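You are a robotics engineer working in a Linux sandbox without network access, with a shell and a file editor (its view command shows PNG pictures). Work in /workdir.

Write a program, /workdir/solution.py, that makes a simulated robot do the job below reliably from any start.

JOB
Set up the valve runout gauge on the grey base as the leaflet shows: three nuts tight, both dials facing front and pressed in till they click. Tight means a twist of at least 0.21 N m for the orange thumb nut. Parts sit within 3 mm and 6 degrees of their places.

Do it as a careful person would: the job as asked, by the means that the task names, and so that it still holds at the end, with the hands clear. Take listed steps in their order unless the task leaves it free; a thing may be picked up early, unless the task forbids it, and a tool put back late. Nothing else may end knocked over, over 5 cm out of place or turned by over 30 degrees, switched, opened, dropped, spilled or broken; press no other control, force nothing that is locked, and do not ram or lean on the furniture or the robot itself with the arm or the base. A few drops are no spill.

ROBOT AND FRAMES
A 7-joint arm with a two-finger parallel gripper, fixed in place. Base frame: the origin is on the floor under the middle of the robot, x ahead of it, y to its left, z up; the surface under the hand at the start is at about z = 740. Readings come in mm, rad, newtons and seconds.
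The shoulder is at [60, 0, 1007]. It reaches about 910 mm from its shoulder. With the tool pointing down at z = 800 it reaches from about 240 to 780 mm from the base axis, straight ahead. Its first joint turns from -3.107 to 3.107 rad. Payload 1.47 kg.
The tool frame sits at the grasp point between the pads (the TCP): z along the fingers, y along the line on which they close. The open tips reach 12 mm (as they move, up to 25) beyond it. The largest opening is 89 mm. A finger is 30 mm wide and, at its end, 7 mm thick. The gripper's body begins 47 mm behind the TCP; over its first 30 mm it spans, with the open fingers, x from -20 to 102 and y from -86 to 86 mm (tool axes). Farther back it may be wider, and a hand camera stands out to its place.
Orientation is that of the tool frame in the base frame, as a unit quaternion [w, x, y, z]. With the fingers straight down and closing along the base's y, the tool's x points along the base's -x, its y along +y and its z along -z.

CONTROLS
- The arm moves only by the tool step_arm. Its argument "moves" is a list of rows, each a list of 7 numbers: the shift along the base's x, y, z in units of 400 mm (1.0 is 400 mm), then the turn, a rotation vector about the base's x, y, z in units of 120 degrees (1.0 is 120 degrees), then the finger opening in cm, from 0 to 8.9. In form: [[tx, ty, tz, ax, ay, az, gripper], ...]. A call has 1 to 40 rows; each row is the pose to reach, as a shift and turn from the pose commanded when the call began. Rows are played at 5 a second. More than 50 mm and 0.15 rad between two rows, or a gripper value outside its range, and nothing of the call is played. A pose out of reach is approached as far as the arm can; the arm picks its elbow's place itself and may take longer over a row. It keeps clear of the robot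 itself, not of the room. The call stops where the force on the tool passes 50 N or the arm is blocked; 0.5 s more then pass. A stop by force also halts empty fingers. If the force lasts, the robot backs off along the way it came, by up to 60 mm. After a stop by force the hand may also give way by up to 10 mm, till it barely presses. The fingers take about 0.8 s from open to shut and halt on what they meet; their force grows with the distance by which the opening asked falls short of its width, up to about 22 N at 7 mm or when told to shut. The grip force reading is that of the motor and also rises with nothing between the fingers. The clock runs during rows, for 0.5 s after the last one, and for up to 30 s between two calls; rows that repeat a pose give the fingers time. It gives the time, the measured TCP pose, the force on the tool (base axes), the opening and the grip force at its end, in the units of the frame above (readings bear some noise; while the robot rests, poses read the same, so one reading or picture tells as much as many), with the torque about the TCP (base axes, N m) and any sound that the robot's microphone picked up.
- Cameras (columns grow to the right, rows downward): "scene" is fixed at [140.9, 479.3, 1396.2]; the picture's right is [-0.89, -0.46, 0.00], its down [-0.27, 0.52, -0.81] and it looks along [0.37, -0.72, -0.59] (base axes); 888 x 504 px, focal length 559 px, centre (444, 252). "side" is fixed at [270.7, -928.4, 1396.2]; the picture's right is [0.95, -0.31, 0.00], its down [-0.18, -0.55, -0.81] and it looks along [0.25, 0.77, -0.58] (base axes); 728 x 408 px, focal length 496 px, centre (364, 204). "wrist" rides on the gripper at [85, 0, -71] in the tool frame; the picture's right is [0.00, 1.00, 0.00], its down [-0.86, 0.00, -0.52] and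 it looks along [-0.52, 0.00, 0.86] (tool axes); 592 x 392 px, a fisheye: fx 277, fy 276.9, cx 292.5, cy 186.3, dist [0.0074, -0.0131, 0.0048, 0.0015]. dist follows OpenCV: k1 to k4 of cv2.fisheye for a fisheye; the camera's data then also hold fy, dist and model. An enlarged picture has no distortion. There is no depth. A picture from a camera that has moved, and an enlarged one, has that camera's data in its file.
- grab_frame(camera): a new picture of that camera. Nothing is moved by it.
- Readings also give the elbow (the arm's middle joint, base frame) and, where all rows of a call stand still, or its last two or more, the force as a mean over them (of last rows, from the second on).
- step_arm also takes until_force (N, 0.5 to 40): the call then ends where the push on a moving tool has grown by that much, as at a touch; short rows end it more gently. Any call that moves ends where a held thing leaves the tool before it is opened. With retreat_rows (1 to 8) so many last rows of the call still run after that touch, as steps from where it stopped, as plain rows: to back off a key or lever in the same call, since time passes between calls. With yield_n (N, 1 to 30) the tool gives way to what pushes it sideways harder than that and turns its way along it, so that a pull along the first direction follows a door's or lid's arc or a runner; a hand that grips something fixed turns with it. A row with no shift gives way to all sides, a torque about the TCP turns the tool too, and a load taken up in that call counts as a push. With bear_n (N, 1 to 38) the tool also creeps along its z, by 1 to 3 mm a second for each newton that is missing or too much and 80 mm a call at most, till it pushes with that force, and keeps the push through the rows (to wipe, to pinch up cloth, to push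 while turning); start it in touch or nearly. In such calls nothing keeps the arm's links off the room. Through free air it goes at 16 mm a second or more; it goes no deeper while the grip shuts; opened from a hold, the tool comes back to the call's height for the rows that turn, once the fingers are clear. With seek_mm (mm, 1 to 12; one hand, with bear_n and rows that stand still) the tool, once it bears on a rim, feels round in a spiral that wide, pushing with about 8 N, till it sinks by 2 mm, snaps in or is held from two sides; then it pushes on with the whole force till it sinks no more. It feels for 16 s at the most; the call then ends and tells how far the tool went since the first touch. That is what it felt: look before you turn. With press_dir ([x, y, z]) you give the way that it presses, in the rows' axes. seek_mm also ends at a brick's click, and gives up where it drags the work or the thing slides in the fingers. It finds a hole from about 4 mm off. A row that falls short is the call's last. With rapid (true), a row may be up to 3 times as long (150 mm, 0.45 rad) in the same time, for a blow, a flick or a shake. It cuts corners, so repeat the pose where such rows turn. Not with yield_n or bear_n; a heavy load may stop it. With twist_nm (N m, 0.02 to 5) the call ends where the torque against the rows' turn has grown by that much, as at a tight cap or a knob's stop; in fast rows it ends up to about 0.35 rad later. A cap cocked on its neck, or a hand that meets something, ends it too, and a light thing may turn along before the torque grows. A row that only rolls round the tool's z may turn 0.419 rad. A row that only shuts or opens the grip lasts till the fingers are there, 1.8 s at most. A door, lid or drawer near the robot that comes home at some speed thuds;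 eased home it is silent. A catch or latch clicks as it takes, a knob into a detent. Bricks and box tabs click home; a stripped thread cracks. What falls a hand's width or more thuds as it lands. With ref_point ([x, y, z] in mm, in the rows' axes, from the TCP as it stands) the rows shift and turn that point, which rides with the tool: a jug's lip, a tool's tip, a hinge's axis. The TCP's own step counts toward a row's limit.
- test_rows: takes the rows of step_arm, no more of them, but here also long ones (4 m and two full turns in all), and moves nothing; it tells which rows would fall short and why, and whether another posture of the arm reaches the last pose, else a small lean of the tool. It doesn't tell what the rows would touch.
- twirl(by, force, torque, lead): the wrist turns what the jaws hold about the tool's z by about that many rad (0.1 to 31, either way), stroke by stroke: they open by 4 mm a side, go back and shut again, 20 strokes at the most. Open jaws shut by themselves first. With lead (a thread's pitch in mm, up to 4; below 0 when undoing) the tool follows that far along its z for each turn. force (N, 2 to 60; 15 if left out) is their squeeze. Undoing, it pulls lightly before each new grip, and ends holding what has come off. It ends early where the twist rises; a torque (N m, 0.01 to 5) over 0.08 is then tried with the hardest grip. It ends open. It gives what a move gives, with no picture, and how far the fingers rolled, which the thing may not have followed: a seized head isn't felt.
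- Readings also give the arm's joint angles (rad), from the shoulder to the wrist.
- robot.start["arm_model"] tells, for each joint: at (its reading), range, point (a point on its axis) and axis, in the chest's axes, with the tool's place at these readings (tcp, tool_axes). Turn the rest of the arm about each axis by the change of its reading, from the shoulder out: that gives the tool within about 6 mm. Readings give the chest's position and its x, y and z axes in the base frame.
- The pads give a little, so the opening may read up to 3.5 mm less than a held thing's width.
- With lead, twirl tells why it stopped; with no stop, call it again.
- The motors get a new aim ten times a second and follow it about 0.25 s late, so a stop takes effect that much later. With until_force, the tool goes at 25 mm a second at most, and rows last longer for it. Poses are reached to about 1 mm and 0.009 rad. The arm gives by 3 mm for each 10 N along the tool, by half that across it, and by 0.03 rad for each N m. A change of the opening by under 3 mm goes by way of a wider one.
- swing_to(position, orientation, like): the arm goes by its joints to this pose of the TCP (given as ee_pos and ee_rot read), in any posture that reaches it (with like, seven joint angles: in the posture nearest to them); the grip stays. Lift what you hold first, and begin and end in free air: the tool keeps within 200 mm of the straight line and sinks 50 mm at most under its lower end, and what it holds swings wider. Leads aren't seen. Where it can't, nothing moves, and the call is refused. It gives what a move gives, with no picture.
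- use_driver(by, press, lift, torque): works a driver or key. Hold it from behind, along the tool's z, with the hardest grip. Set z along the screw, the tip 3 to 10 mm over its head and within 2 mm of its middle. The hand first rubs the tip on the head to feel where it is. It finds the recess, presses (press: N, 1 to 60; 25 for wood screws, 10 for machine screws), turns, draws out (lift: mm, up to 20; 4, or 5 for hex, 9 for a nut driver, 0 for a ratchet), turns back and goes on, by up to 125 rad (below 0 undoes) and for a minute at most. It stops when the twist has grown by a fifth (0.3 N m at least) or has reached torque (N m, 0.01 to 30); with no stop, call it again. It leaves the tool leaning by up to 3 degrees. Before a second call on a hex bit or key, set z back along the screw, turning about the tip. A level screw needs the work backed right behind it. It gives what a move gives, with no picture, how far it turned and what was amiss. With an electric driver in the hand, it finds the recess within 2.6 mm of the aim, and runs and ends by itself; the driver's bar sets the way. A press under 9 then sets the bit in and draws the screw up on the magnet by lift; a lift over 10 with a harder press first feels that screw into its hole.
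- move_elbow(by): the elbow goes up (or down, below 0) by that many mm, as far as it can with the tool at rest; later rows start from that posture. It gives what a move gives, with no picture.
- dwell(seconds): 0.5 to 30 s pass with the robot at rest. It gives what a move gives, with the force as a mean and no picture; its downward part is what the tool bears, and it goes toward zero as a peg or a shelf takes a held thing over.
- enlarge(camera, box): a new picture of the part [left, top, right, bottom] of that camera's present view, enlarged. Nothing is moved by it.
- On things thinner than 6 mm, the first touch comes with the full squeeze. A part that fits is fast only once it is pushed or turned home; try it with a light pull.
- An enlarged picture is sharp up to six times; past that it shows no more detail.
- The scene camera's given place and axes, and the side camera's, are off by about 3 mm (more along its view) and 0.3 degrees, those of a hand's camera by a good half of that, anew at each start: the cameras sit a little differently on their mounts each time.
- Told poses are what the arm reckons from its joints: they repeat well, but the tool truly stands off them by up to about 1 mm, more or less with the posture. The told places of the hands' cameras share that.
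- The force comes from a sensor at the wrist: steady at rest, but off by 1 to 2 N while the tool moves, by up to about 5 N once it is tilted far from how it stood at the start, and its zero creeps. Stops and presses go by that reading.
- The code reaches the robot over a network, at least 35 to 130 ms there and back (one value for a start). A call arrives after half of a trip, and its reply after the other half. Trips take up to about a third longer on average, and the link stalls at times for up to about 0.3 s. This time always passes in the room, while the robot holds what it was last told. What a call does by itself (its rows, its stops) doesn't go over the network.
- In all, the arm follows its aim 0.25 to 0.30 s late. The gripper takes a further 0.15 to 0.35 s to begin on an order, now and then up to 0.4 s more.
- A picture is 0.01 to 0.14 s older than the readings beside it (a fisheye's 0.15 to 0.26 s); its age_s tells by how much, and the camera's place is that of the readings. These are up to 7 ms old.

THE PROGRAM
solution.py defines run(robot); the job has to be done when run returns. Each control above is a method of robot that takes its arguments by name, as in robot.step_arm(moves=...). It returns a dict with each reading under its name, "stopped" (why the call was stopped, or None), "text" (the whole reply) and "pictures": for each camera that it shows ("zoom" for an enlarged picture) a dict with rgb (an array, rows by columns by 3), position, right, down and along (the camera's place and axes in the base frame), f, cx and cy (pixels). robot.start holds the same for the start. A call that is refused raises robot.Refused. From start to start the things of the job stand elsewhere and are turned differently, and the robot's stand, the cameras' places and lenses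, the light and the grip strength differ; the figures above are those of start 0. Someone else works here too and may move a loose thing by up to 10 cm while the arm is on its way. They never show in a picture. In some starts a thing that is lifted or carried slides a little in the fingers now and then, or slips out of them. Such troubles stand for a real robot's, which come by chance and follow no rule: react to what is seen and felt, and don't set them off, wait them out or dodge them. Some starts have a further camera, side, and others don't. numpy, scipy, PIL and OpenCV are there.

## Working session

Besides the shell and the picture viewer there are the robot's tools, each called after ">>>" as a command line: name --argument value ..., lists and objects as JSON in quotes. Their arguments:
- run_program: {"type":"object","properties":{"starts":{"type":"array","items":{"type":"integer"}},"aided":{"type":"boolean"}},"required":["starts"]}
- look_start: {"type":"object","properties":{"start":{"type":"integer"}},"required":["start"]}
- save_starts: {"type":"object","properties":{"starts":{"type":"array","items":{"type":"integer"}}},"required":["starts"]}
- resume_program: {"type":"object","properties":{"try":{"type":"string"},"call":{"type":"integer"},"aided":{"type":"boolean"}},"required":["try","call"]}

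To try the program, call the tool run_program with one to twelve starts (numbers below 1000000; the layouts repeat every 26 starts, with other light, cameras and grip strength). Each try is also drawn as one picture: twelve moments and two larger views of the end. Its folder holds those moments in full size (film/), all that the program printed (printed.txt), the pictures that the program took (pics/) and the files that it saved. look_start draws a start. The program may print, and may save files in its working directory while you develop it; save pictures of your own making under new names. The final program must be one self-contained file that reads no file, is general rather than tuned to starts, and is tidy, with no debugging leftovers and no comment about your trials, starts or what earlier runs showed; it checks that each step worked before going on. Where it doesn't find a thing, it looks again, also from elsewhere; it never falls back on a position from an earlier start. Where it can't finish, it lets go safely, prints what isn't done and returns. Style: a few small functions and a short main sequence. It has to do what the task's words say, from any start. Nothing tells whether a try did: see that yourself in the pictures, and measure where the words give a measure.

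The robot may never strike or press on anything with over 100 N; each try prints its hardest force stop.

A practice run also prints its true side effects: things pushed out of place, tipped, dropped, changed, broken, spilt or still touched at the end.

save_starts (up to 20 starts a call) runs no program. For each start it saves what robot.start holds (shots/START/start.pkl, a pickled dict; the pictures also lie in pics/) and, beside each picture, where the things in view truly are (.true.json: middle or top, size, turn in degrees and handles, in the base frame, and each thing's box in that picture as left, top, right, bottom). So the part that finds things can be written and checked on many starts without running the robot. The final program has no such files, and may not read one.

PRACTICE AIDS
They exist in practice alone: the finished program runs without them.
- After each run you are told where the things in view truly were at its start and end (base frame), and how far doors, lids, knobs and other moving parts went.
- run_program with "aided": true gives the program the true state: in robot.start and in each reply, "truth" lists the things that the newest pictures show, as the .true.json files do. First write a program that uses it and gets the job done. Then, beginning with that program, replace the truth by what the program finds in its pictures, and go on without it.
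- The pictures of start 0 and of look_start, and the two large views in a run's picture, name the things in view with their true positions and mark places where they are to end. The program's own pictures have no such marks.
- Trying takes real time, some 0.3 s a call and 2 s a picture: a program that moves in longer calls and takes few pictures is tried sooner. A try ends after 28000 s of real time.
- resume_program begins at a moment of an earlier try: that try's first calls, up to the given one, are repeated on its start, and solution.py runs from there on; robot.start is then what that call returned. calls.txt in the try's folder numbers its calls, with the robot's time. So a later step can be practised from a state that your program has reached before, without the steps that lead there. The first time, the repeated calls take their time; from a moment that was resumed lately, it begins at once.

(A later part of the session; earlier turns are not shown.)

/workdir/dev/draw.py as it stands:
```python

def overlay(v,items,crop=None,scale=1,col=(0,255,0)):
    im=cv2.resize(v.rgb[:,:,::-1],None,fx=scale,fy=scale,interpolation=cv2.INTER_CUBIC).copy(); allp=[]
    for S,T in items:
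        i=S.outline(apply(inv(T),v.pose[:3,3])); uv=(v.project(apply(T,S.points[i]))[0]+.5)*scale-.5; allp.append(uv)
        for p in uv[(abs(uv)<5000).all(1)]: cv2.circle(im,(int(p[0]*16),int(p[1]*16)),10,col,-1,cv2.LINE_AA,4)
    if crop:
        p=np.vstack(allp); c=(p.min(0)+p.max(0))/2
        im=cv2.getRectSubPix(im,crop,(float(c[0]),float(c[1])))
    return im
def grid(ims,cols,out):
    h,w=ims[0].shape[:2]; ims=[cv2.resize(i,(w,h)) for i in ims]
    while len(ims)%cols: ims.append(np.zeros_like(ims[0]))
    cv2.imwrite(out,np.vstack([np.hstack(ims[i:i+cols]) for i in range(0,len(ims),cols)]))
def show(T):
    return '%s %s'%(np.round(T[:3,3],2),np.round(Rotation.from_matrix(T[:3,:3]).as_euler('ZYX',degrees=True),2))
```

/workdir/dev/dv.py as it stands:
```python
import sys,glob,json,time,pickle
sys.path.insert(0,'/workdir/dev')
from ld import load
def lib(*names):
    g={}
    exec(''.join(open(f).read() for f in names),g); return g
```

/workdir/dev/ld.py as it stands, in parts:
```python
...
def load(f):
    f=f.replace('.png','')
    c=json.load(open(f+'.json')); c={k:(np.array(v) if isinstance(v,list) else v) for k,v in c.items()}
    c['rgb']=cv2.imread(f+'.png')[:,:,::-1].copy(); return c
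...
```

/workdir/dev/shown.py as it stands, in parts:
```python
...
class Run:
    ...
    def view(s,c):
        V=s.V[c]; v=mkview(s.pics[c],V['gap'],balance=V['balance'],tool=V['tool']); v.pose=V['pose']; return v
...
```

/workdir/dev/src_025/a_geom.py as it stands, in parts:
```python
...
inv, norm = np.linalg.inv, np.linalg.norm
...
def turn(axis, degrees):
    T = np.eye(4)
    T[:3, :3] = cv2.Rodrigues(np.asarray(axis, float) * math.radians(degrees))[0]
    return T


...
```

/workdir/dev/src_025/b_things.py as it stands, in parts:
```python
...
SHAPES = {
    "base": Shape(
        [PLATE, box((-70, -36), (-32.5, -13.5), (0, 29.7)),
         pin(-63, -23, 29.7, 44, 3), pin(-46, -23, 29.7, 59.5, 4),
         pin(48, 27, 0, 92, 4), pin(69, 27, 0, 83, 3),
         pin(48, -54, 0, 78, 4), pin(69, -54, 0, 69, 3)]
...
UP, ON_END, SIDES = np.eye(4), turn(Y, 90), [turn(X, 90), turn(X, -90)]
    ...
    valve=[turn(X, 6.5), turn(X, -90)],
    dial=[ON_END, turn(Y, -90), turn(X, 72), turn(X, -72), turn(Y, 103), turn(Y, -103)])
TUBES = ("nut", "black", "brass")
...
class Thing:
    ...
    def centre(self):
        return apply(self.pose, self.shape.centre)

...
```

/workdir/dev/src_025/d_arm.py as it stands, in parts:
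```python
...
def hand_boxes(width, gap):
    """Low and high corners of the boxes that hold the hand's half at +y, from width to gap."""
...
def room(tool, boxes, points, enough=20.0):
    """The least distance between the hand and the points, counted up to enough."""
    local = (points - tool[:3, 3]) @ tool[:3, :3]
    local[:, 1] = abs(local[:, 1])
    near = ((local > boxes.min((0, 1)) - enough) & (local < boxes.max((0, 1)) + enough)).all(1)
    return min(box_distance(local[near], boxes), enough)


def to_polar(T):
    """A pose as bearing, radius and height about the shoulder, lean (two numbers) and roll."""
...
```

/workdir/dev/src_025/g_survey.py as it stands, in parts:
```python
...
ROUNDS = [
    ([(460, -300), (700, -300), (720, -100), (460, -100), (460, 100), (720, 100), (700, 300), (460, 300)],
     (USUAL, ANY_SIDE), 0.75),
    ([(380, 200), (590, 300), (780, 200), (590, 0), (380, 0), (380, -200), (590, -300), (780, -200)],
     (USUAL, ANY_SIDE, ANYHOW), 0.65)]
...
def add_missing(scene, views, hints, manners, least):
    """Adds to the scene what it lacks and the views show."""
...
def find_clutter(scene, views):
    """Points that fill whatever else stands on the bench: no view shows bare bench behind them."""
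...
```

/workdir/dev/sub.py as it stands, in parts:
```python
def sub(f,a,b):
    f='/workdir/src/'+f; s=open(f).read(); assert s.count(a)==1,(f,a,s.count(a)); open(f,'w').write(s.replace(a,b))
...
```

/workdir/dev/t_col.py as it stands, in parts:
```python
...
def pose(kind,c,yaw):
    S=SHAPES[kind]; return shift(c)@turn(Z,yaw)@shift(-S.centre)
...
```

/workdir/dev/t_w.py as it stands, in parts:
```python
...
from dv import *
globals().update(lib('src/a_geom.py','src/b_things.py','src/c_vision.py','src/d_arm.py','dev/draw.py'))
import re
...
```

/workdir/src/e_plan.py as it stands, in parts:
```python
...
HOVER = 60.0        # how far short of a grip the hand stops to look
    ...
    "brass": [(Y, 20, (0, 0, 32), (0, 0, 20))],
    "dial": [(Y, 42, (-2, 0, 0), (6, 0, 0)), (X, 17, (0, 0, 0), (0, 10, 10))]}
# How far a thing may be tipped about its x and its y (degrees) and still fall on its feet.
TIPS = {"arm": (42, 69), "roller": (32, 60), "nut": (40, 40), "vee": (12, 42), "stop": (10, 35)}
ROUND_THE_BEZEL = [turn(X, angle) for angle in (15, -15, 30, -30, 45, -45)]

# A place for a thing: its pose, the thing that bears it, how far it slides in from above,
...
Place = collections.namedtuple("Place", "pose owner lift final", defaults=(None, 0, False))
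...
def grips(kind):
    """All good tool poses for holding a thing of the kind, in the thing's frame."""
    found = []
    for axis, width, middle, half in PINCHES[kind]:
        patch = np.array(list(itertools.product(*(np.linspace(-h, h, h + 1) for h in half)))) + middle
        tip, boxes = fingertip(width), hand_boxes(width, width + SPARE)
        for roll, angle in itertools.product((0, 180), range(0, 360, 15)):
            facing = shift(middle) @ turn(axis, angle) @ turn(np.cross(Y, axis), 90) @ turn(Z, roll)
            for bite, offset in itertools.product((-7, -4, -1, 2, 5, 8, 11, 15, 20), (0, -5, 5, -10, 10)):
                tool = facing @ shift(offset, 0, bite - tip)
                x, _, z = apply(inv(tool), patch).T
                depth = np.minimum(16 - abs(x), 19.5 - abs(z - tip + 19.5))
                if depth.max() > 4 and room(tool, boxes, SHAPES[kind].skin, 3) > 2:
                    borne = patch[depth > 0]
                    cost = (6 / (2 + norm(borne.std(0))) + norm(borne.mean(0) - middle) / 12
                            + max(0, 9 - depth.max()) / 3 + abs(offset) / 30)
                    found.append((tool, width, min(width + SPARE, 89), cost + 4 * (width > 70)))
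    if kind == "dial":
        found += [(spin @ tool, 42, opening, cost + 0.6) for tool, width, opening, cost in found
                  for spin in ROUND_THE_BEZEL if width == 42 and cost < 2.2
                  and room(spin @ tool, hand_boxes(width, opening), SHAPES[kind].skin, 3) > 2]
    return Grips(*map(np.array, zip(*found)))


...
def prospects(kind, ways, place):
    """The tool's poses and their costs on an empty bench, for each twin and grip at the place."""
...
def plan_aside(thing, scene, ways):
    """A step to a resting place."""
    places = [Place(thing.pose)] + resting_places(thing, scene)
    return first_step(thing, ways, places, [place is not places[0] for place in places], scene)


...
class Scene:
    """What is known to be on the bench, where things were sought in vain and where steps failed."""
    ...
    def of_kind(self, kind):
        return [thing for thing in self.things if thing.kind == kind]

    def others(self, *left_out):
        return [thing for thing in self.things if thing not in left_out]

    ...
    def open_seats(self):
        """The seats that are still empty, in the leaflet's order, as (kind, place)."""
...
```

View /tmp/a.png

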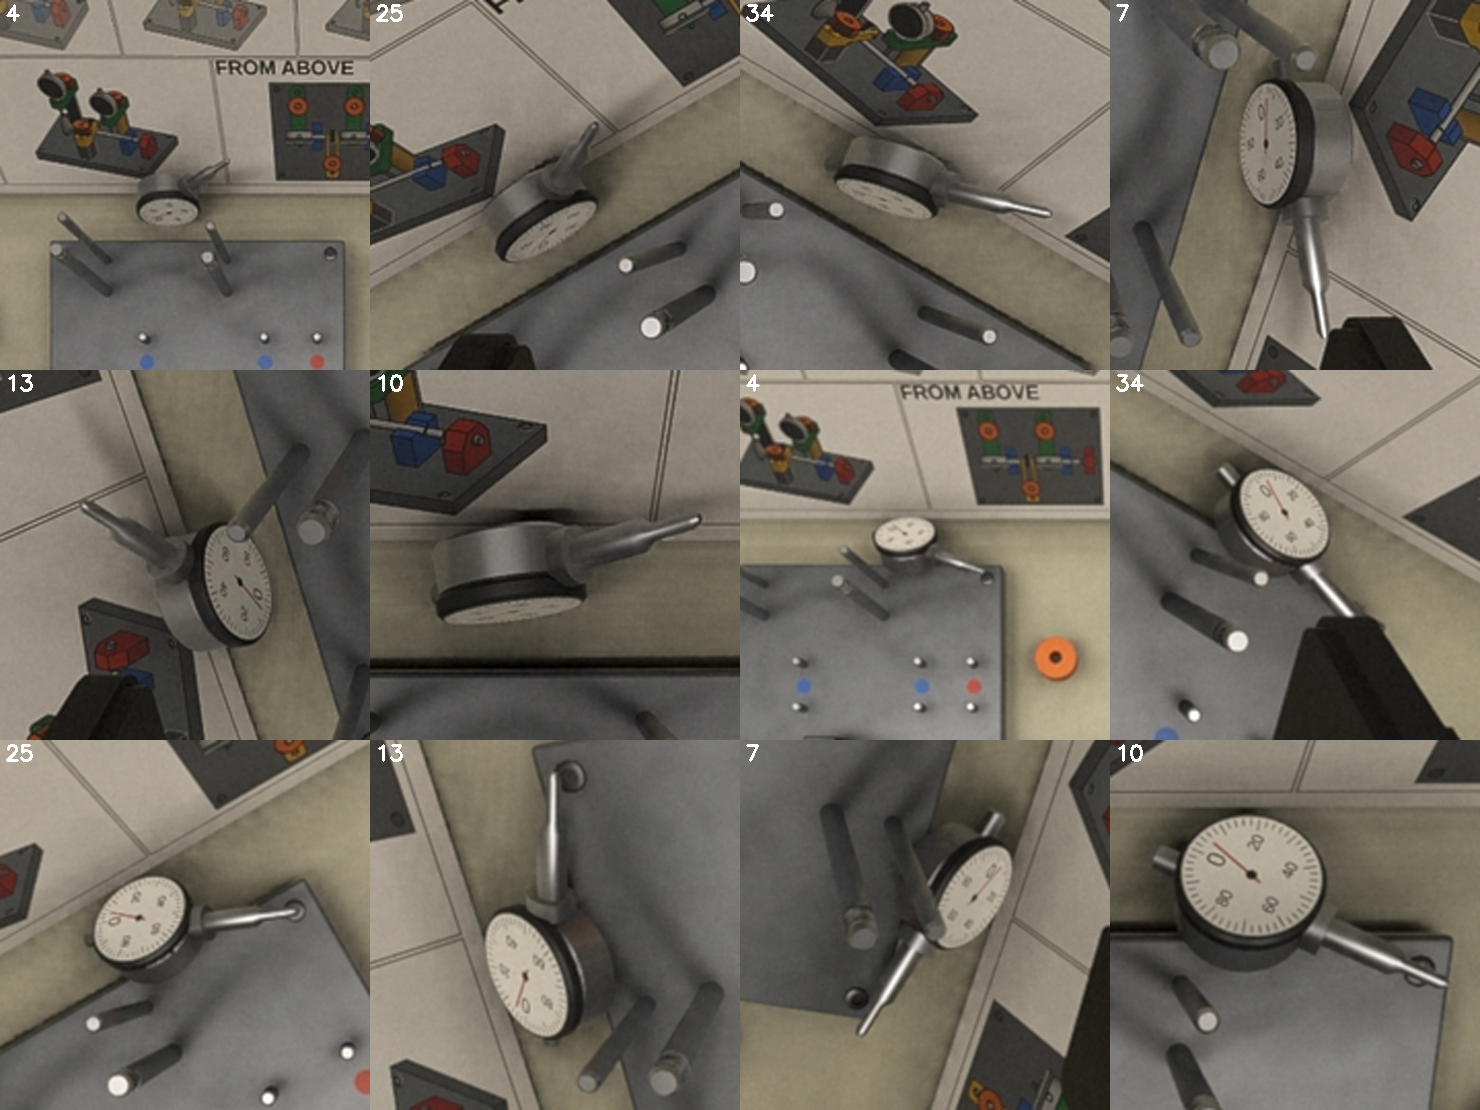

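```bash
cd /workdir && sed -n '/^284 /,/^292 /p;/^316 /,/^322 /p' runs/026_start14/log.txt | cut -c1-260 | head -50; sed -n '/^328 /,/^335 /p;/^361 /,/^367 /p' runs/026_start15/log.txt | cut -c1-260 | head -40; grep -n "found dial\|cand dial" runs/026_start15/log.txt | cut -c1-150; cat dev/data.py | head -30; cat dev/sub.py
```

```text
284 look
284 inspect 0.99 [-0.16 -0.27 0.37 | -0.01 0.41 0.12]
284 === state 12 dial real 2014 MB 253
284 drag dial <[760.2 135.4 801.2] [ 44.6 166.5  29.4]> <[690.2  20.4 801.2] [ 44.6 166.5  29.4]>
285    . step_arm 24  t 1062.40 [754.1, 125.0, 895.8] F [0.4, 0.7, 0.2] T [-0.15, 0.09, 0.0] gap 0.00 q [-0.3  0.8  0.6  1.3 -0.2  0.9 -2.4] 
286    . step_arm 5 {'until_force': 12} t 1066.10 [754.0, 124.9, 834.8] F [0.1, 0.8, 0.3] T [-0.16, 0.05, -0.02] gap 0.00 q [-0.3  0.9  0.6  1.3 -0.2  0.8 -2.4] 
287    . step_arm 14 {'until_force': 3} t 1069.50 [761.5, 136.7, 796.0] F [0.2, 0.5, 1.0] T [-0.16, 0.05, -0.01] gap 0.00 q [-0.2  1.   0.6  1.3 -0.2  0.8 -2.4] 
288    . step_arm 29 {'until_force': 20} t 1076.70 [689.6, 21.2, 794.6] F [0.2, 1.0, 0.4] T [-0.19, 0.07, -0.01] gap 0.00 q [-0.6  0.8  0.6  1.7 -0.2  0.6 -2.6] 
289    . step_arm 8  t 1079.00 [682.9, 10.4, 827.0] F [0.4, 1.0, 0.2] T [-0.18, 0.09, -0.01] gap 0.00 q [-0.6  0.7  0.7  1.7 -0.2  0.7 -2.6] 
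289 === state 13 dial real 2058 MB 282
290    . step_arm 5  t 1080.80 [683.7, 11.0, 1006.1] F [0.3, 0.7, 0.5] T [-0.15, 0.08, -0.01] gap 0.00 q [-0.7  0.5  0.8  1.5 -0.1  1.1 -2.6] 
291    . step_arm 36  t 1088.70 [483.9, -86.6, 1005.4] F [0.3, 0.6, 0.3] T [-0.1, 0.05, 0.0] gap 88.80 q [-0.2  0.1  0.2  1.9 -0.5  1.5  2.3] 
292    . step_arm 4 {'until_force': 12} t 1090.10 [484.0, -86.6, 1005.4] F [0.3, 0.8, 0.6] T [-0.11, 0.04, 0.02] gap 88.80 q [-0.2  0.1  0.2  1.9 -0.5  1.5  2.3] 
316 look
316 found holder 0.97 <[500.  -24.6 739.9] [ 0.  -0.5  0.1]>
316 found rest 0.88 <[665.4 383.4 740.3] [  0.   -0.1 -13.2]>
316 found dial 0.94 <[ 695.5 -149.9  748.4] [-46.7  81.   46.6]>
316 found dial 0.87 <[776.  154.1 760.9] [-37.3 112.1  65.3]>
316 clutter 1279
316 drag dial <[763.1 136.9 801.5] [-145.6  -84.   -25.7]> <[688.1  21.9 801.5] [-145.6  -84.   -25.7]>
317    . step_arm 15  t 1163.80 [757.3, 125.9, 903.0] F [0.0, 0.8, 0.2] T [-0.17, 0.03, -0.03] gap 0.00 q [ 0.1  0.7  0.1  1.2  0.3  1.  -1.1] 
318    . step_arm 5 {'until_force': 12} t 1168.60 [757.7, 126.5, 833.9] F [-0.1, 1.1, 0.3] T [-0.21, 0.03, -0.04] gap 0.00 q [ 0.1  0.8  0.1  1.3  0.3  0.8 -1.1] 
319    . step_arm 14 {'until_force': 3} t 1172.10 [763.7, 138.6, 797.0] F [0.0, 0.9, 0.2] T [-0.17, 0.03, -0.02] gap 0.00 q [ 0.1  0.9  0.1  1.3  0.3  0.8 -1.1] 
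320    . step_arm 30 {'until_force': 20} t 1179.50 [688.1, 21.7, 794.5] F [0.0, 1.2, 0.1] T [-0.21, 0.05, -0.03] gap 0.00 q [-0.2  0.7  0.1  1.7  0.4  0.7 -1.4] 
321    . step_arm 7  t 1181.50 [681.9, 11.0, 827.6] F [0.4, 0.9, 0.1] T [-0.16, 0.08, -0.01] gap 0.00 q [-0.2  0.6  0.1  1.7  0.4  0.7 -1.4] 
321 === state 14 dial real 2250 MB 313
322    . step_arm 5  t 1183.30 [681.7, 10.9, 1005.8] F [0.2, 0.8, 0.2] T [-0.17, 0.07, -0.02] gap 0.00 q [-0.2  0.4  0.1  1.5  0.3  1.1 -1.2] 
328 look
328 inspect 1.00 [0.18 0.02 -0.30 | -0.05 0.89 -0.82]
328 === state 14 dial real 2261 MB 340
328 drag dial <[781.9 109.5 802.8] [-159.   -42.6  -20.5]> <[701.9 -85.5 802.8] [-159.   -42.6  -20.5]>
329    . step_arm 2  t 1176.50 [607.3, 70.0, 951.4] F [-0.2, 0.6, 2.6] T [-0.05, 0.27, -0.07] gap 51.60 q [ 0.2  0.  -0.1  2.2 -2.7  0.2 -0.4] 
330    . step_arm 23  t 1183.20 [776.5, 99.1, 913.8] F [-0.9, 0.5, 0.6] T [-0.1, -0.14, -0.03] gap 0.00 q [-0.2  0.9  0.5  1.1 -0.1  1.1 -0.4] 
331    . step_arm 5 {'until_force': 12} t 1188.40 [775.6, 98.8, 834.7] F [-0.8, 0.6, 0.7] T [-0.12, -0.13, -0.02] gap 0.00 q [-0.2  0.9  0.5  1.2 -0.1  0.9 -0.4] 
332    . step_arm 14 {'until_force': 3} t 1191.50 [780.8, 108.4, 807.8] F [-1.0, 0.5, 1.1] T [-0.11, -0.12, -0.03] gap 0.00 q [-0.2  1.   0.5  1.1 -0.1  0.9 -0.4] stopped in row 12: FORCE
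333    . step_arm 40 {'until_force': 20} t 1201.50 [701.7, -85.7, 805.3] F [-0.8, 0.5, 0.6] T [-0.11, -0.13, -0.02] gap 0.00 q [-0.6  0.8  0.5  1.5 -0.   0.8 -0.8] 
334    . step_arm 8  t 1203.70 [696.2, -96.6, 838.9] F [-0.8, 0.5, 0.6] T [-0.1, -0.13, -0.02] gap 0.00 q [-0.7  0.7  0.5  1.5 -0.   0.9 -0.8] 
334 === state 15 dial real 2320 MB 340
335    . step_arm 4  t 1205.20 [694.9, -96.3, 1004.5] F [-0.9, 0.2, 0.3] T [-0.07, -0.13, -0.02] gap 0.00 q [-0.7  0.6  0.6  1.3  0.   1.2 -0.7] 
361 look
361 found holder 0.95 <[ 497.4 -124.6  740.1] [ 0.1 -0.3  0.3]>
361 found rest 0.94 <[701.8 290.6 740. ] [ 0.1 -0.   0.3]>
361 found dial 0.82 <[789.4 102.3 760.1] [-92.4 -12.    4. ]>
361 clutter 1241
361 drag dial <[782.8  93.9 802. ] [-159.   -42.6  -20.5]> <[772.8 108.9 802. ] [-159.   -42.6  -20.5]>
362    . step_arm 16  t 1283.00 [776.2, 84.1, 902.1] F [-0.8, 0.6, 0.5] T [-0.13, -0.13, -0.03] gap 0.00 q [ 0.   0.8  0.   1.1  0.3  1.1 -0.6] 
363    . step_arm 5 {'until_force': 12} t 1287.00 [776.9, 83.9, 835.1] F [-0.8, 0.6, 0.8] T [-0.14, -0.13, -0.03] gap 0.00 q [ 0.   0.9  0.1  1.2  0.3  0.9 -0.7] 
364    . step_arm 14 {'until_force': 3} t 1290.10 [782.8, 92.3, 806.6] F [-1.2, 0.5, 1.4] T [-0.14, -0.12, -0.02] gap 0.00 q [ 0.   1.   0.1  1.1  0.3  0.9 -0.7] stopped in row 13: FORCE
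365    . step_arm 4 {'until_force': 20} t 1291.70 [772.8, 109.6, 806.7] F [-0.7, 0.7, 3.6] T [-0.11, -0.14, -0.01] gap 0.00 q [ 0.   0.9  0.1  1.2  0.3  0.8 -0.6] 
366    . step_arm 7  t 1293.70 [766.1, 98.4, 836.8] F [-0.9, 0.6, 0.7] T [-0.13, -0.13, -0.03] gap 0.00 q [ 0.   0.8  0.1  1.2  0.3  0.9 -0.6] 
366 === state 16 dial real 2497 MB 363
367    . step_arm 5  t 1296.20 [766.5, 98.6, 1004.7] F [-0.8, 0.7, 0.6] T [-0.13, -0.13, -0.04] gap 0.00 q [ 0.   0.8  0.1  0.9  0.3  1.3 -0.5] 
56:40 found dial 0.88 <[633.4 211.7 754.5] [-98.1  75.6  65.9]>
57:40 found dial 0.77 <[787.6 110.7 761.1] [-71.6  -9.2  12.6]>
357:241 found dial 0.90 <[633.2 211.7 754.4] [-98.8  74.9  66.4]>
358:241 found dial 0.75 <[783.2 112.  761. ] [-71.2 -12.9  17.7]>
522:361 found dial 0.82 <[789.4 102.3 760.1] [-92.4 -12.    4. ]>
558:391 found dial 0.88 <[788.4  87.4 761.1] [-72.   -3.2   4.4]>
594:421 found dial 0.90 <[788.1  87.4 761. ] [-72.   -1.5   2. ]>
630:451 found dial 0.88 <[786.4  86.9 761. ] [-80.3  -0.   10.2]>
666:481 found dial 0.92 <[786.3  87.1 761. ] [-80.4  -0.2  10.4]>
702:511 found dial 0.91 <[786.5  87.  760.9] [-80.4  -0.   10.2]>
740:543 found dial 0.85 <[790.  64. 761.] [-71.8  -6.    8.3]>
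776:573 found dial 0.86 <[790.9  64.6 759. ] [-77.1  -1.2  11. ]>
812:603 found dial 0.90 <[792.8  47.1 761. ] [-71.9  -3.9   5.3]>
848:633 found dial 0.89 <[792.9  46.8 761. ] [-72.   -3.8   5.2]>
884:663 found dial 0.90 <[792.8  47.  761.1] [-71.9  -3.9   5.3]>
920:693 found dial 0.89 <[793.1  46.8 761.1] [-72.   -3.7   5.1]>
958:725 found dial 0.87 <[793.4  46.9 761. ] [-72.   -3.9   5.4]>
994:755 found dial 0.76 <[761.5 -23.  761.1] [  11.5  -99.3 -136.7]>
1032:785 cand dial 0.69 <[757.7 -21.4 766.7] [  18.8  -94.1 -133.9]>
1057:809 found dial 0.80 <[766.2 -24.3 763. ] [-64.1 -24.7 -23.1]>
1104:846 found dial 0.91 <[ 606.4 -183.5  749. ] [ 32.8 -85.6  32.8]>
import sys; sys.path.insert(0,'/workdir/dev')
from dv import *
import os
LIB=lib(*[f for f in sorted(glob.glob('/workdir/src/*.py')) if 'z_main' not in f],'/workdir/dev/draw.py'); LIB['log']=print; globals().update(LIB)
NAMES={'blue vee block':'vee','red end stop':'stop','master valve':'valve','yellow roller arm':'roller','tall black spacer':'black','short brass spacer':'brass','green dial arm':'arm','dial indicator':'dial','orange thumb nut':'nut','dial holder':'holder','valve rest':'rest'}
LEAF={0:(886,-145,0),1:(891,-131,-1),2:(885,-40,-2),3:(880,-178,1),4:(875,-150,-1),5:(875,-65,1),6:(882,-99,-2),7:(881,-105,-2),8:(892,-10,0),9:(884,-82,-2),10:(892,90,0),11:(888,99,1),12:(888,-66,-1)}
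REST={0:(735,-6,-7),1:(654,125,-17),2:(631,154,-11),3:(703,90,0),4:(703,90,0),5:(703,140,0),6:(679,172,16),7:(721,95,14),8:(741,201,0),9:(660,129,16),10:(693,310,29),11:(687,276,-4),12:(656,227,-24)}
def folder(k): return glob.glob(f'/workdir/runs/00[89]_start{k}')[0]
def mkview(f,gap=89,mount=np.eye(4),balance=None,tool=None):
    p=load(f); t=shift(p['position']); t[:3,:3]=Rotation.from_matrix(np.column_stack([p[k] for k in ('right','down','along')])).as_matrix()
    v=View(p,t@inv(CAMERA) if tool is None else tool,gap,mount,balance); v.rgb=p['rgb']; return v
def views(k,mount=np.eye(4)):
    fs=sorted(glob.glob(folder(k)+'/pics/*zoom.png')); v0=mkview(fs[0],mount=mount)
    return [v0]+[mkview(f,mount=mount,balance=v0.balance) for f in fs[1:]]
def base_guess(k):
    l=[l for l in open(folder(k)+'/log.txt') if l.startswith('base')][0]
    return shift(np.array(l[l.index('[')+1:l.index(']')].split(),float))
def truth(k):
    out={}
    for c in ('scene','side','wrist'):
        f=f'/workdir/shots/{k}/pics/000_{c}.true.json'
        if os.path.exists(f):
            for t in json.load(open(f))['things']:
                if t['name'] in NAMES: out[NAMES[t['name']],tuple(t['centre'])]=t
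    return [(k_,np.array(c),t['yaw']+90,t['tilt']) for (k_,c),t in out.items()]
def calibrated(k):
    vs=views(k); base=Thing('base',base_guess(k)); M=calibrate(base,vs[1:])
    for v in vs: v.pose=v.told@M
    return vs,base,M
def sub(f,a,b):
    f='/workdir/src/'+f; s=open(f).read(); assert s.count(a)==1,(f,a,s.count(a)); open(f,'w').write(s.replace(a,b))
def between(f,a,b,new):
    f='/workdir/src/'+f; s=open(f).read(); i=s.index(a); j=s.index(b,i) if b else len(s); open(f,'w').write(s[:i]+new+s[j:])
```

```bash
cd /workdir && cat src/c_wsearch.py
```

```text
# ---------------------------------------------------------------- finding things

FLAT, PROPPED = (5, 5, 0.3, 0.3, 0.3, 6), (5, 5, 6, 10, 10, 8)
SOCKETS = {("dial", "holder"), ("dial", "arm")}
# How a thing is taken to lie: as it is laid out, on any of its sides, or as it may have fallen.
USUAL, ANY_SIDE, ANYHOW = range(3)
Clues = collections.namedtuple("Clues", "mask edges")


def ranked(pairs):
    return sorted(pairs, key=lambda pair: -pair[0])


def headings(kind, T, count):
    """The pose T turned to count headings, less those that look alike."""
    angles = np.arange(count) * 360 / count
    for twin in TWINS[kind][1:]:
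        spin = T @ twin @ inv(T)
        if spin[2, 2] > 0.999:
            angles = angles[angles < (179.9 if spin[0, 0] < -0.999 else 1)]
    return [turn(Z, angle) @ T for angle in angles]


def any_lies(kind):
    """Turns that bring each side and each corner of a thing to the top; the long valve only tilts."""
    if kind == "valve":
        return [turn(X, pitch) for pitch in range(-30, 31, 10)]
    if kind in TUBES:
        return [turn(X, pitch) for pitch in range(0, 91, 18)]
    lies = []
    for pitch, spin in itertools.product(range(-90, 91, 30), range(0, 360, 30)):
        lie = turn(X, pitch) @ turn(Y, spin)
        if all((lie @ twin)[2] @ old[2] < 0.92 for old in lies for twin in TWINS[kind]):
            lies.append(lie)
    return lies


def templates(kind, manner):
    """Poses in which a thing of the kind may lie over the origin."""
    if manner == ANYHOW:
        lies = [shift(0, 0, BENCH + 39) @ lie @ shift(-SHAPES[kind].centre) for lie in any_lies(kind)]
    else:
        lies = [laid(kind, lie) for lie in LYING[kind][:1 if manner == USUAL and kind != "dial" else None]]
        lies += [shift(0, 0, BENCH + 25)] if kind == "valve" else []
    return [T for lie in lies for T in headings(kind, lie, 4 * math.ceil(SHAPES[kind].radius / 5))]


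def template_scores(view, shape, T, spots, clues):
    """How well the picture fits the shape at the pose T, shifted to each of the spots."""
    middle = shift(spots.mean(0)) @ T
    shown = shape.facing(apply(inv(middle), view.pose[:3, 3]))
    length = np.cumsum(shape.weights[shown])
    shown = shown[np.searchsorted(length, np.linspace(0.3, length[-1] - 0.3, 48))]
    edge = apply(middle, shape.points[shown])
    along = view.project(edge + shape.tangents[shown] @ T[:3, :3].T)[0] - view.project(edge)[0]
    direction = np.round(np.arctan2(along[:, 0], -along[:, 1]) * 8 / np.pi).astype(int) % 8
    core = apply(T, 0.3 * shape.centre + 0.7 * shape.skin[::len(shape.skin) // 12])
    scores = view.at(clues.mask, view.project(core + spots[:, None])[0]).mean(1) ** 0.5
    good = scores > 0.55
    pixels = view.project(apply(T, shape.points[shown]) + spots[good, None])[0]
    u, v = np.moveaxis(np.clip(pixels / 2 + 0.25, 0, view.size // 2 - 1).astype(int), -1, 0)
    scores[good] *= np.where(view.shows(pixels), clues.edges[direction, v, u], 0.15).mean(1)
    return scores * good


def unexplained(kind, view, known, manner):
    """The pixels that have the kind's colour and the picture's edges, less those of the known things."""
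    mask, lines = view.coloured(COLOURS[kind]), np.zeros(view.edge_maps.shape[1:], np.uint8)
    for thing in known:
        bears = {"rest": USUAL, "base": ANY_SIDE}.get(thing.kind, ANYHOW if thing.seated else math.inf)
        if manner < bears or thing.kind == kind:
            mask &= ~view.silhouette(thing.shape, thing.pose, 1)
        shown = thing.shape.outline(apply(inv(thing.pose), view.pose[:3, 3])) if manner != USUAL else []
        pixels = view.project(apply(thing.pose, thing.shape.points[shown]))[0]
        u, v = (pixels[view.shows(pixels)] / 2 + 0.25).astype(int).T
        lines[v, u] = 1
    return Clues(mask, view.edge_maps * np.where(cv2.dilate(lines, np.ones((5, 5))), np.float32(0.4), 1))


def tiles(shape, height, view, mask):
    """Spots of the bench over which the shape's middle may be, in groups that lie close together."""
    step = max(2.5, shape.radius / 25)
    seeds = cv2.morphologyEx(mask.astype(np.uint8), cv2.MORPH_OPEN, np.ones((2, 2)))
    spots = view.on_level(np.argwhere(cv2.dilate(seeds, np.ones((7, 7)))[::2, ::2])[:, ::-1] * 2, height)
    spots = spots[(spots[:, 0] > 270) & (spots[:, 0] < 930)]
    spots = np.unique((spots / step).round() * (step, step, 0), axis=0)
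    groups = np.unique(spots // (32 * step), axis=0, return_inverse=True)[1].ravel()
    return [spots[groups == group] for group in set(groups) if sum(groups == group) > 8]


def best_spot(shape, T, spots, views, clues):
    """The best score of the shape at T shifted to one of the spots, and that pose."""
    scores = np.sort([template_scores(view, shape, T, spots, clues[view]) for view in views], axis=0)
    scores = scores[len(views) // 3:].mean(0)
    return scores.max(), shift(spots[scores.argmax()]) @ T


def guesses(kind, clues, manner):
    """Scored poses at which the views, by their clues, may show a thing of the kind."""
    shape, poses = SHAPES[kind], templates(kind, manner)
    height = apply(poses[0], shape.centre)[2]
    for view in clues:
        for spots in tiles(shape, height, view, clues[view].mask):
            near = best_views(clues, spots.mean(0) + height * Z, 4)
            flat = (best_spot(shape, T, spots, [view], clues) for T in poses)
            if manner != ANYHOW:
                yield from flat
            elif len(near) > 1 and view in near[-2:]:
                for _, T in ranked(flat)[:25]:
                    sight = view.pose[:3, 3] - apply(T, shape.centre)
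                    line_of_sight = np.outer(np.arange(-36, 80, 3), sight / sight[2])
                    yield best_spot(shape, T, line_of_sight, near, clues)


def solids(things):
    return [(thing.shape, thing.pose) for thing in things]


def crossing(kind, T, known):
    """The share of a thing at T that would lie inside the known things."""
    skin, centre = apply(T, SHAPES[kind].skin[::5]), apply(T, SHAPES[kind].centre)
    return sum(other.shape.holds(apply(inv(other.pose), skin), -1.5).mean() for other in known
               if norm(other.centre - centre) < other.shape.radius + SHAPES[kind].radius
               and (kind, other.kind) not in SOCKETS)


def colour_match(kind, T, views, known):
    """How far a thing at T would have its colour, where the views show it."""
    shape, matches = SHAPES[kind], []
    core = apply(T, 0.25 * shape.centre + 0.75 * shape.skin[::5])
    for view in views:
        points = core
        for other, place in solids(known):
            points = points[~other.hides(apply(inv(place), view.pose[:3, 3]), apply(inv(place), points))]
        pixels = view.project(points)[0]
        matches += list(view.at(view.coloured(COLOURS[kind]), pixels[view.shows(pixels)]))
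    enough = 0.22 if kind in ("valve", "dial", "brass") else 0.5
    return min(1, sum(matches) / max(len(matches), len(core) / 2) / enough)


def wrong_side(T, views):
    """The share of the views in which a dial at T shows its other side: only the face has print."""
    wrong, patch = [], np.mgrid[0:1, -11:11:0.8, -11:11:0.8][:, 0].transpose(1, 2, 0)
    for view in views:
        sight = apply(inv(T), view.pose[:3, 3])
        pixels = view.project(apply(T, patch + 8.4 * np.sign(sight[0]) * X))[0]
        if abs(sight[0]) > 0.4 * norm(sight) and view.shows(pixels).all():
            ink = cv2.morphologyEx(sample(view.log, pixels).mean(2), cv2.MORPH_BLACKHAT, np.ones((7, 7)))
            wrong.append((np.percentile(ink[2:-2, 2:-2], 97) > 0.035) != (sight[0] < 0))
    return np.mean(wrong or 0)


def judge(kind, T, views, known, spread, reaches=REACHES):
    """Fits a thing of the kind from the guess T; returns how sure it is and its pose."""
    T, share = fit(SHAPES[kind], T, views, spread, solids(known), reaches)
    sunk = max(0, BENCH - 1.5 - apply(T, SHAPES[kind].vertices)[:, 2].min())
    flaws = 3 * crossing(kind, T, known) + sunk / 20 + (0.3 * wrong_side(T, views) if kind == "dial" else 0)
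    return share * colour_match(kind, T, views, known) ** 0.5 - flaws, T


def propped(kind, sure, T, views, known):
    """Tries whether a thing that fits poorly at T lies a little aside or is propped up."""
    shape, centre = SHAPES[kind], shift(apply(T, SHAPES[kind].centre))
    if not (views and 0.3 < sure < 0.9):
        return sure, T
    level = np.delete(T[:3, :3].T, abs(T[2, :3]).argmax(), axis=0)
    sight = np.mean([view.pose[:3, 3] for view in views], axis=0) - centre[:3, 3]
    tries = [judge(kind, shift(9 * axis) @ T, views, known, FLAT) for axis in (*level, *-level)]
    for axis, nearer in itertools.product((0 * Z, *level, *-level), (0, 10) if len(views) > 1 else (0,)):
        tilted = shift(nearer * sight / sight[2]) @ centre @ turn(axis, 14) @ inv(centre) @ T
        rise = max(0, BENCH - apply(tilted, shape.vertices)[:, 2].min())
        tries.append(judge(kind, shift(0, 0, rise) @ tilted, views, known, PROPPED))
    best, pose = ranked(tries)[0]
    return propped(kind, best - 0.04, pose, views, known) if best > sure + 0.06 else (sure, T)


def best_views(views, point, count=3):
    """The views that show the point best."""
    def worth(view):
        pixel, depth = view.project(point)
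        return view.f / depth * (1.5 - abs(pixel - view.centre).max() / view.centre[0])
    return sorted((v for v in views if v.shows(v.project(point)[0])), key=worth)[-count:]


def search(kind, views, known, manner=USUAL):
    """Fits of things of the kind that aren't known yet, as (sureness, pose), the best first."""
    shape, tried, found = SHAPES[kind], [], []
    marks = shape.vertices[::max(1, len(shape.vertices) // 8)]
    clues = {view: unexplained(kind, view, known, manner) for view in views}
    for score, T in ranked(guesses(kind, clues, manner)):
        if len(found) == (24 if manner == ANYHOW else 12) or score < 0.15:
            break
        if all(abs(apply(T, marks) - old).max() > 14 for old in tried) and crossing(kind, T, known) < 0.2:
            tried += [apply(T @ twin, marks) for twin in TWINS[kind]]
            near = best_views(views, apply(T, shape.centre))
            if manner == ANYHOW:
                T = fit(shape, T, near, PROPPED, solids(known), (8, 5, 3))[0]
            found.append(judge(kind, T, near, known, PROPPED if manner == ANYHOW else FLAT))
    return ranked(found)


def find_leaflet(base, views):
    """The leaflet leans against the wall, somewhere behind the base."""
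    places = [base.pose @ shift(x, y, -16) for x in (100, 120) for y in range(-200, 201, 20)]
    fits = [fit(SHAPES["leaflet"], T, views, (10, 10, 0.3, 0.3, 1, 2), reaches=(12, 6, 3, 1.5))
            for T in places]
    return Thing("leaflet", max(fits, key=lambda f: f[1])[0])


def calibrate(base, views):
    """Finds how the hand camera sits off its told place, from views of the base from several sides."""
    middle, sightings = shift(base.shape.centre), {}
    for view in views:
        pose, share = fit(base.shape, base.pose, [view], (7, 7, 7, 1, 1, 1), reaches=(14, 9, *REACHES))
        if share > 0.75:
            sightings[view] = inv(view.pose) @ pose @ middle

    def misfits(guess):
        mount, pose = nudged(np.eye(4), guess[:6]), nudged(base.pose, guess[6:])
        misses = [difference(view.told @ mount @ seen, pose @ middle) for view, seen in sightings.items()]
        return np.r_[np.ravel(np.reshape(misses, (-1, 6)) / np.repeat([0.6, 0.005], 3)),
                     guess[:6] / (2.5, 2.5, 4, 0.003, 0.003, 0.003), guess[6:] / (50, 50, 50, 1, 1, 1),
                     (pose[2, 3] - BENCH - 16) / 0.3, pose[2, :2] / 0.0005]

    best = least_squares(misfits, np.zeros(12), loss="soft_l1", x_scale="jac").x
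    base.pose = nudged(base.pose, best[6:])
    return nudged(np.eye(4), best[:6])
```

```bash
cd /workdir/dev && cp -r ../src src_026 && python3 - <<'EOF'
from sub import *
sub('e_plan.py','''    "dial": [(Y, 42, (-2, 0, 0), (6, 0, 0)), (X, 17, (0, 0, 0), (0, 10, 10))]}''','''    "dial": [(Y, 42, (-2, 0, 0), (6, 0, 0)), (X, 17, (0, 0, 0), (0, 10, 10)),
             (Y, 8, (0, 0, -35), (0, 0, 10))]}''')
sub('e_plan.py','''ROUND_THE_BEZEL = [turn(X, angle) for angle in (15, -15, 30, -30, 45, -45)]
''','''# By the width gripped: the turns that carry a grip round a dial's bezel or round its stem.
ROUND_THE_DIAL = {42: [turn(X, angle) for angle in (15, -15, 30, -30, 45, -45)],
                  8: [turn(Z, angle) for angle in range(15, 180, 15)], 17: []}
''')
sub('e_plan.py','''                  for spin in ROUND_THE_BEZEL if width == 42 and cost < 2.2
''','''                  for spin in ROUND_THE_DIAL[width] if cost < 2.2
''')
sub('b_things.py','''    dial=[ON_END, turn(Y, -90), turn(X, 72), turn(X, -72), turn(Y, 103), turn(Y, -103)])''','''    dial=[turn(Y, a) for a in (90, -90, 103, -103)] + [turn(X, a) for a in (72, -72, 128, -128)])''')
EOF
cat > t_stem.py <<'EOF'
from shown import *
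import time
t0=time.time(); g=grips('dial'); print(time.time()-t0, collections.Counter(g.widths), [g.costs[g.widths==w].min() for w in (42,17,8)])
def load_scene(a):
    name,idx=a.split(':'); f=glob.glob(f'/workdir/runs/{name}*')[0]; S=pickle.load(open(f+'/states.pkl','rb')); st=S[sorted(S)[int(idx)]]
    things=[Thing(k,T) for k,T,_ in st['things']]
    for t,s in zip(things,st['things']): t.seated=s[2]
    scene=Scene(things[0]); scene.things,scene.clutter=things,st['clutter']; return scene,st
for a in ['026_start14:1','026_start15:1']:
    scene,st=load_scene(a); r=Run(a.split(':')[0]); vs=[r.view(c) for c in sorted(r.V) if 14<c<=41]
    scene.things=[t for t in scene.things if t.kind!='dial']; t0=time.time()
    add_missing(scene,vs,[],ROUNDS[0][1],0.75); print('%.1fs'%(time.time()-t0))
    scene.clutter=find_clutter(scene,vs)
    for t in scene.of_kind('dial'):
            t0=time.time(); now=plan_aside(t,scene,grips(t.kind))
            later=Scene(scene.base); later.things=scene.things+[Thing(k,p.pose) for k,p in scene.open_seats() if k!='dial']; later.clutter=scene.clutter
            aft=plan_aside(t,later,grips(t.kind))
            print('  ',t.kind,t.centre.round(),t.pose[:3,0].round(2),t.pose[:3,2].round(2),'now',now and round(now.cost,1),'later',aft and round(aft.cost,1),'%.1fs'%(time.time()-t0))
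EOF
python3 t_stem.py 2>&1 | grep -v "^ *\[" | cut -c1-200
```

```text
4.4095330238342285 Counter({np.int64(42): 9604, np.int64(17): 1802, np.int64(8): 530}) [np.float64(1.0), np.float64(0.5482319928946704), np.float64(0.7207592200561264)]
found dial 0.9336440445413768 [[-6.49324080e-01 -6.68586781e-01  3.62449934e-01  7.71768032e+02]
found dial 0.9314080114577106 [[ 9.72906805e-04 -8.54547736e-01  5.19371948e-01  6.95569411e+02]
70.8s
   dial [766. 139. 766.] [-0.65 -0.01 -0.76] [ 0.36  0.88 -0.32] now None later None 0.9s
plan dial 6.709460692445653 steps 1 tested 2 w 42 52.0 polar [  0.  -0. -72.] [-0. -0. 14.] grip [-21.   0.  -0.]
plan dial 6.709460692445653 steps 1 tested 2 w 42 52.0 polar [  0.  -0. -72.] [-0. -0. 14.] grip [-21.   0.  -0.]
   dial [ 687. -164.  749.] [ 0.  0. -1.] [0.52 0.85 0.  ] now 6.7 later 6.7 1.0s
found dial 0.8700071721759308 [[ 1.88308803e-01 -9.53664593e-01 -2.34656425e-01  6.33435120e+02]
found dial 0.8361260170442535 [[ 9.90393622e-01  8.54253829e-02 -1.08733520e-01  7.87144428e+02]
80.8s
plan dial 8.639363803828088 steps 1 tested 42 w 42 52.0 polar [-3. -6. 95.] [15.  2. 82.] grip [-26.   0.   4.]
plan dial 8.639363803828088 steps 1 tested 42 w 42 52.0 polar [-3. -6. 95.] [15.  2. 82.] grip [-26.   0.   4.]
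   dial [637. 197. 759.] [ 0.19 -0.25 -0.95] [-0.23  0.93 -0.29] now 8.6 later 8.6 1.1s
   dial [788.  98. 771.] [0.99 0.14 0.  ] [-0.11  0.78 -0.62] now None later None 0.8s
```

```bash
cd /workdir/dev && cat > t_stem2.py <<'EOF'
from shown import *
import time
def load_scene(a):
    name,idx=a.split(':'); f=glob.glob(f'/workdir/runs/{name}*')[0]; S=pickle.load(open(f+'/states.pkl','rb')); st=S[sorted(S)[int(idx)]]
    things=[Thing(k,T) for k,T,_ in st['things']]
    for t,s in zip(things,st['things']): t.seated=s[2]
    scene=Scene(things[0]); scene.things,scene.clutter=things,st['clutter']; return scene,st
def posed(c,x,z):
    x=np.array(x)/norm(x); z=np.array(z)-x*(x@z); z/=norm(z); T=np.eye(4); T[:3,:3]=np.column_stack([x,np.cross(z,x),z]); T[:3,3]=c-T[:3,:3]@SHAPES['dial'].centre; return T
if __name__=='__main__':
  g=grips('dial'); print(collections.Counter(g.widths))
  for a,T in [('026_start14:1',None),('026_start15:1',posed(np.array([788,98,771.]),[0.99,0.14,0],[-0.11,0.78,-0.62]))]:
    scene,st=load_scene(a); t=max(scene.of_kind('dial'),key=lambda t:t.centre[0])
    if T is not None: t.pose=T
    scene.clutter=scene.clutter[norm(scene.clutter[:,:2]-t.centre[:2],axis=1)>70]
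    tools,cost=prospects('dial',g,Place(t.pose)); tools,cost=tools[0],cost[0]
    for w in (42,17,8):
        idx=np.flatnonzero(np.isfinite(cost)&(g.widths==w)); print(a,w,'reachable',len(idx))
        res=[]
        for i in idx[np.argsort(cost[idx])][:400]:
            boxes=hand_boxes(w,g.openings[i]); boxes[:,0]-=(0,(g.openings[i]-w)/2,HOVER); boxes[5:]+=np.array([-2,2])[:,None]
            d={o.kind:round(room(tools[i],boxes,o.skin,5),1) for o in scene.others(t) if o.kind in('base','leaflet')}
            res.append((min(d.values()),d,round(cost[i],1),np.degrees(to_polar(tools[i])[3:]).round(),tools[i][:3,3].round(),[round(room(tools[i],boxes[k:k+1],scene.base.skin,5)) for k in range(len(boxes))],[round(room(tools[i],boxes[k:k+1],scene.of_kind('leaflet')[0].skin,5)) for k in range(len(boxes))]))
        for r in sorted(res,key=lambda r:-r[0]-0.01*sum(r[5])-0.01*sum(r[6]))[:4]: print('    ',*r)
EOF
python3 t_stem2.py | cut -c1-220
```

```text
Counter({np.int64(42): 9604, np.int64(17): 1802, np.int64(8): 530})
026_start14:1 42 reachable 402
     5 {'base': 5, 'leaflet': 5} 1.5 [ -7.  -5. 120.] [756. 119. 788.] [5, 5, 5, 5, 5, 5, 5, 5, 5, 5, 5] [5, 5, 5, 5, 5, 5, 5, 5, 5, 5, 5]
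     5 {'base': 5, 'leaflet': 5} 1.6 [  6. -12. -62.] [754. 115. 790.] [5, 5, 5, 5, 5, 5, 5, 5, 5, 5, 5] [5, 5, 5, 5, 5, 5, 5, 5, 5, 5, 5]
     5 {'base': 5, 'leaflet': 5} 1.6 [  6. -12. 118.] [754. 115. 790.] [5, 5, 5, 5, 5, 5, 5, 5, 5, 5, 5] [5, 5, 5, 5, 5, 5, 5, 5, 5, 5, 5]
     5 {'base': 5, 'leaflet': 5} 2.0 [ -7.  -5. 119.] [754. 115. 789.] [5, 5, 5, 5, 5, 5, 5, 5, 5, 5, 5] [5, 5, 5, 5, 5, 5, 5, 5, 5, 5, 5]
026_start14:1 17 reachable 132
     0.0 {'base': 0.0, 'leaflet': 5} 3.8 [ -9. -49. 101.] [750. 142. 779.] [0, 0, 5, 0, 0, 3, 5, 5, 5, 5, 5] [5, 5, 5, 5, 5, 5, 5, 5, 5, 5, 5]
     0.0 {'base': 0.0, 'leaflet': 5} 4.9 [ -9. -49. 101.] [748. 142. 781.] [0, 0, 5, 0, 0, 3, 5, 5, 5, 5, 5] [5, 5, 5, 5, 5, 5, 5, 5, 5, 5, 5]
     0.0 {'base': 0.0, 'leaflet': 5} 3.6 [ -9. -49. -79.] [750. 147. 779.] [0, 0, 5, 0, 0, 0, 5, 5, 5, 5, 5] [5, 5, 5, 5, 5, 5, 5, 5, 5, 5, 5]
     0.0 {'base': 0.0, 'leaflet': 5} 3.6 [ -9. -49. 101.] [750. 147. 779.] [0, 0, 5, 0, 0, 0, 5, 5, 5, 5, 5] [5, 5, 5, 5, 5, 5, 5, 5, 5, 5, 5]
026_start14:1 8 reachable 65
     5 {'base': 5, 'leaflet': 5} 6.1 [ 56. -21. -29.] [762. 103. 791.] [5, 5, 5, 5, 5, 5, 5, 5, 5, 5, 5] [5, 5, 5, 5, 5, 5, 5, 5, 5, 5, 5]
     4.4 {'base': 4.4, 'leaflet': 5} 5.5 [ 56. -21. -28.] [762. 105. 789.] [4, 5, 5, 5, 5, 5, 5, 5, 5, 5, 5] [5, 5, 5, 5, 5, 5, 5, 5, 5, 5, 5]
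     3.9 {'base': 3.9, 'leaflet': 5} 6.6 [ 49.  -6. 146.] [763. 103. 793.] [4, 5, 5, 5, 5, 5, 5, 5, 5, 5, 5] [5, 5, 5, 5, 5, 5, 5, 5, 5, 5, 5]
     3.9 {'base': 3.9, 'leaflet': 5} 6.6 [ 49.  -6. -34.] [763. 103. 793.] [4, 5, 5, 5, 5, 5, 5, 5, 5, 5, 5] [5, 5, 5, 5, 5, 5, 5, 5, 5, 5, 5]
026_start15:1 42 reachable 508
     5 {'base': 5, 'leaflet': 5} 2.5 [  29.  -20. -128.] [789.  71. 796.] [5, 5, 5, 5, 5, 5, 5, 5, 5, 5, 5] [5, 5, 5, 5, 5, 5, 5, 5, 5, 5, 5]
     5 {'base': 5, 'leaflet': 5} 2.5 [  25.  -14. -116.] [789.  71. 799.] [5, 5, 5, 5, 5, 5, 5, 5, 5, 5, 5] [5, 5, 5, 5, 5, 5, 5, 5, 5, 5, 5]
     5 {'base': 5, 'leaflet': 5} 2.5 [  29.  -20. -128.] [794.  70. 792.] [5, 5, 5, 5, 5, 5, 5, 5, 5, 5, 5] [5, 5, 5, 5, 5, 5, 5, 5, 5, 5, 5]
     5 {'base': 5, 'leaflet': 5} 2.6 [  29.  -20. -128.] [785.  73. 799.] [5, 5, 5, 5, 5, 5, 5, 5, 5, 5, 5] [5, 5, 5, 5, 5, 5, 5, 5, 5, 5, 5]
026_start15:1 17 reachable 0
026_start15:1 8 reachable 124
     5 {'base': 5, 'leaflet': 5} 4.4 [  51.  -15. -175.] [788.  70. 793.] [5, 5, 5, 5, 5, 5, 5, 5, 5, 5, 5] [5, 5, 5, 5, 5, 5, 5, 5, 5, 5, 5]
     5 {'base': 5, 'leaflet': 5} 4.4 [  51.  -15. -175.] [783.  70. 792.] [5, 5, 5, 5, 5, 5, 5, 5, 5, 5, 5] [5, 5, 5, 5, 5, 5, 5, 5, 5, 5, 5]
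     5 {'base': 5, 'leaflet': 5} 4.6 [  51.  -15. -175.] [788.  68. 795.] [5, 5, 5, 5, 5, 5, 5, 5, 5, 5, 5] [5, 5, 5, 5, 5, 5, 5, 5, 5, 5, 5]
     5 {'base': 5, 'leaflet': 5} 4.6 [  51.  -15. -175.] [783.  68. 794.] [5, 5, 5, 5, 5, 5, 5, 5, 5, 5, 5] [5, 5, 5, 5, 5, 5, 5, 5, 5, 5, 5]
```

```bash
cd /workdir/dev && python3 - <<'EOF'
from sub import *
sub('e_plan.py','''(spin @ tool, 42, opening, cost + 0.6)''','''(spin @ tool, width, opening, cost + 0.6)''')
EOF
cat > t_stem3.py <<'EOF'
from t_stem2 import *
t0=time.time(); g=grips('dial'); print(time.time()-t0, collections.Counter(g.widths), np.percentile(g.costs[g.widths==8],[0,25,50,75,100]))
for a,T in [('026_start14:1',None),('026_start15:1',posed(np.array([788,98,771.]),[0.99,0.14,0],[-0.11,0.78,-0.62]))]:
    scene,st=load_scene(a); t=max(scene.of_kind('dial'),key=lambda t:t.centre[0])
    if T is not None: t.pose=T; scene.clutter=scene.clutter[norm(scene.clutter[:,:2]-t.centre[:2],axis=1)>70]
    for t in scene.of_kind('dial'):
            t0=time.time(); now=plan_aside(t,scene,grips(t.kind))
            later=Scene(scene.base); later.things=scene.things+[Thing(k,p.pose) for k,p in scene.open_seats() if k!='dial']; later.clutter=scene.clutter
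            aft=plan_aside(t,later,grips(t.kind))
            print('  ',t.kind,t.centre.round(),t.pose[:3,0].round(2),t.pose[:3,2].round(2),'now',now and round(now.cost,1),'later',aft and round(aft.cost,1),'%.1fs'%(time.time()-t0))
EOF
python3 t_stem3.py | cut -c1-220
```

```text
4.18760871887207 Counter({np.int64(42): 6304, np.int64(8): 3830, np.int64(17): 1802}) [0.72075922 1.7614973  1.93752353 2.26666667 4.09811276]
   dial [766. 139. 766.] [-0.65 -0.01 -0.76] [ 0.36  0.88 -0.32] now None later None 0.8s
plan dial 6.709460692445653 steps 1 tested 2 w 42 52.0 polar [  0.  -0. -72.] [-0. -0. 14.] grip [-21.   0.  -0.]
plan dial 6.709460692445653 steps 1 tested 2 w 42 52.0 polar [  0.  -0. -72.] [-0. -0. 14.] grip [-21.   0.  -0.]
   dial [ 687. -164.  749.] [ 0.  0. -1.] [0.52 0.85 0.  ] now 6.7 later 6.7 0.9s
plan dial 8.342049936602912 steps 1 tested 26 w 42 52.0 polar [-22.   2.  96.] [  0.  -0. 141.] grip [-24.   0.  -0.]
plan dial 8.342049936602912 steps 1 tested 26 w 42 52.0 polar [-22.   2.  96.] [  0.  -0. 141.] grip [-24.   0.  -0.]
   dial [637. 198. 761.] [ 0.1  -0.37 -0.93] [-0.24  0.89 -0.38] now 8.3 later 8.3 1.0s
   dial [788.  98. 771.] [0.99 0.14 0.  ] [-0.11  0.78 -0.62] now None later None 0.7s
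```

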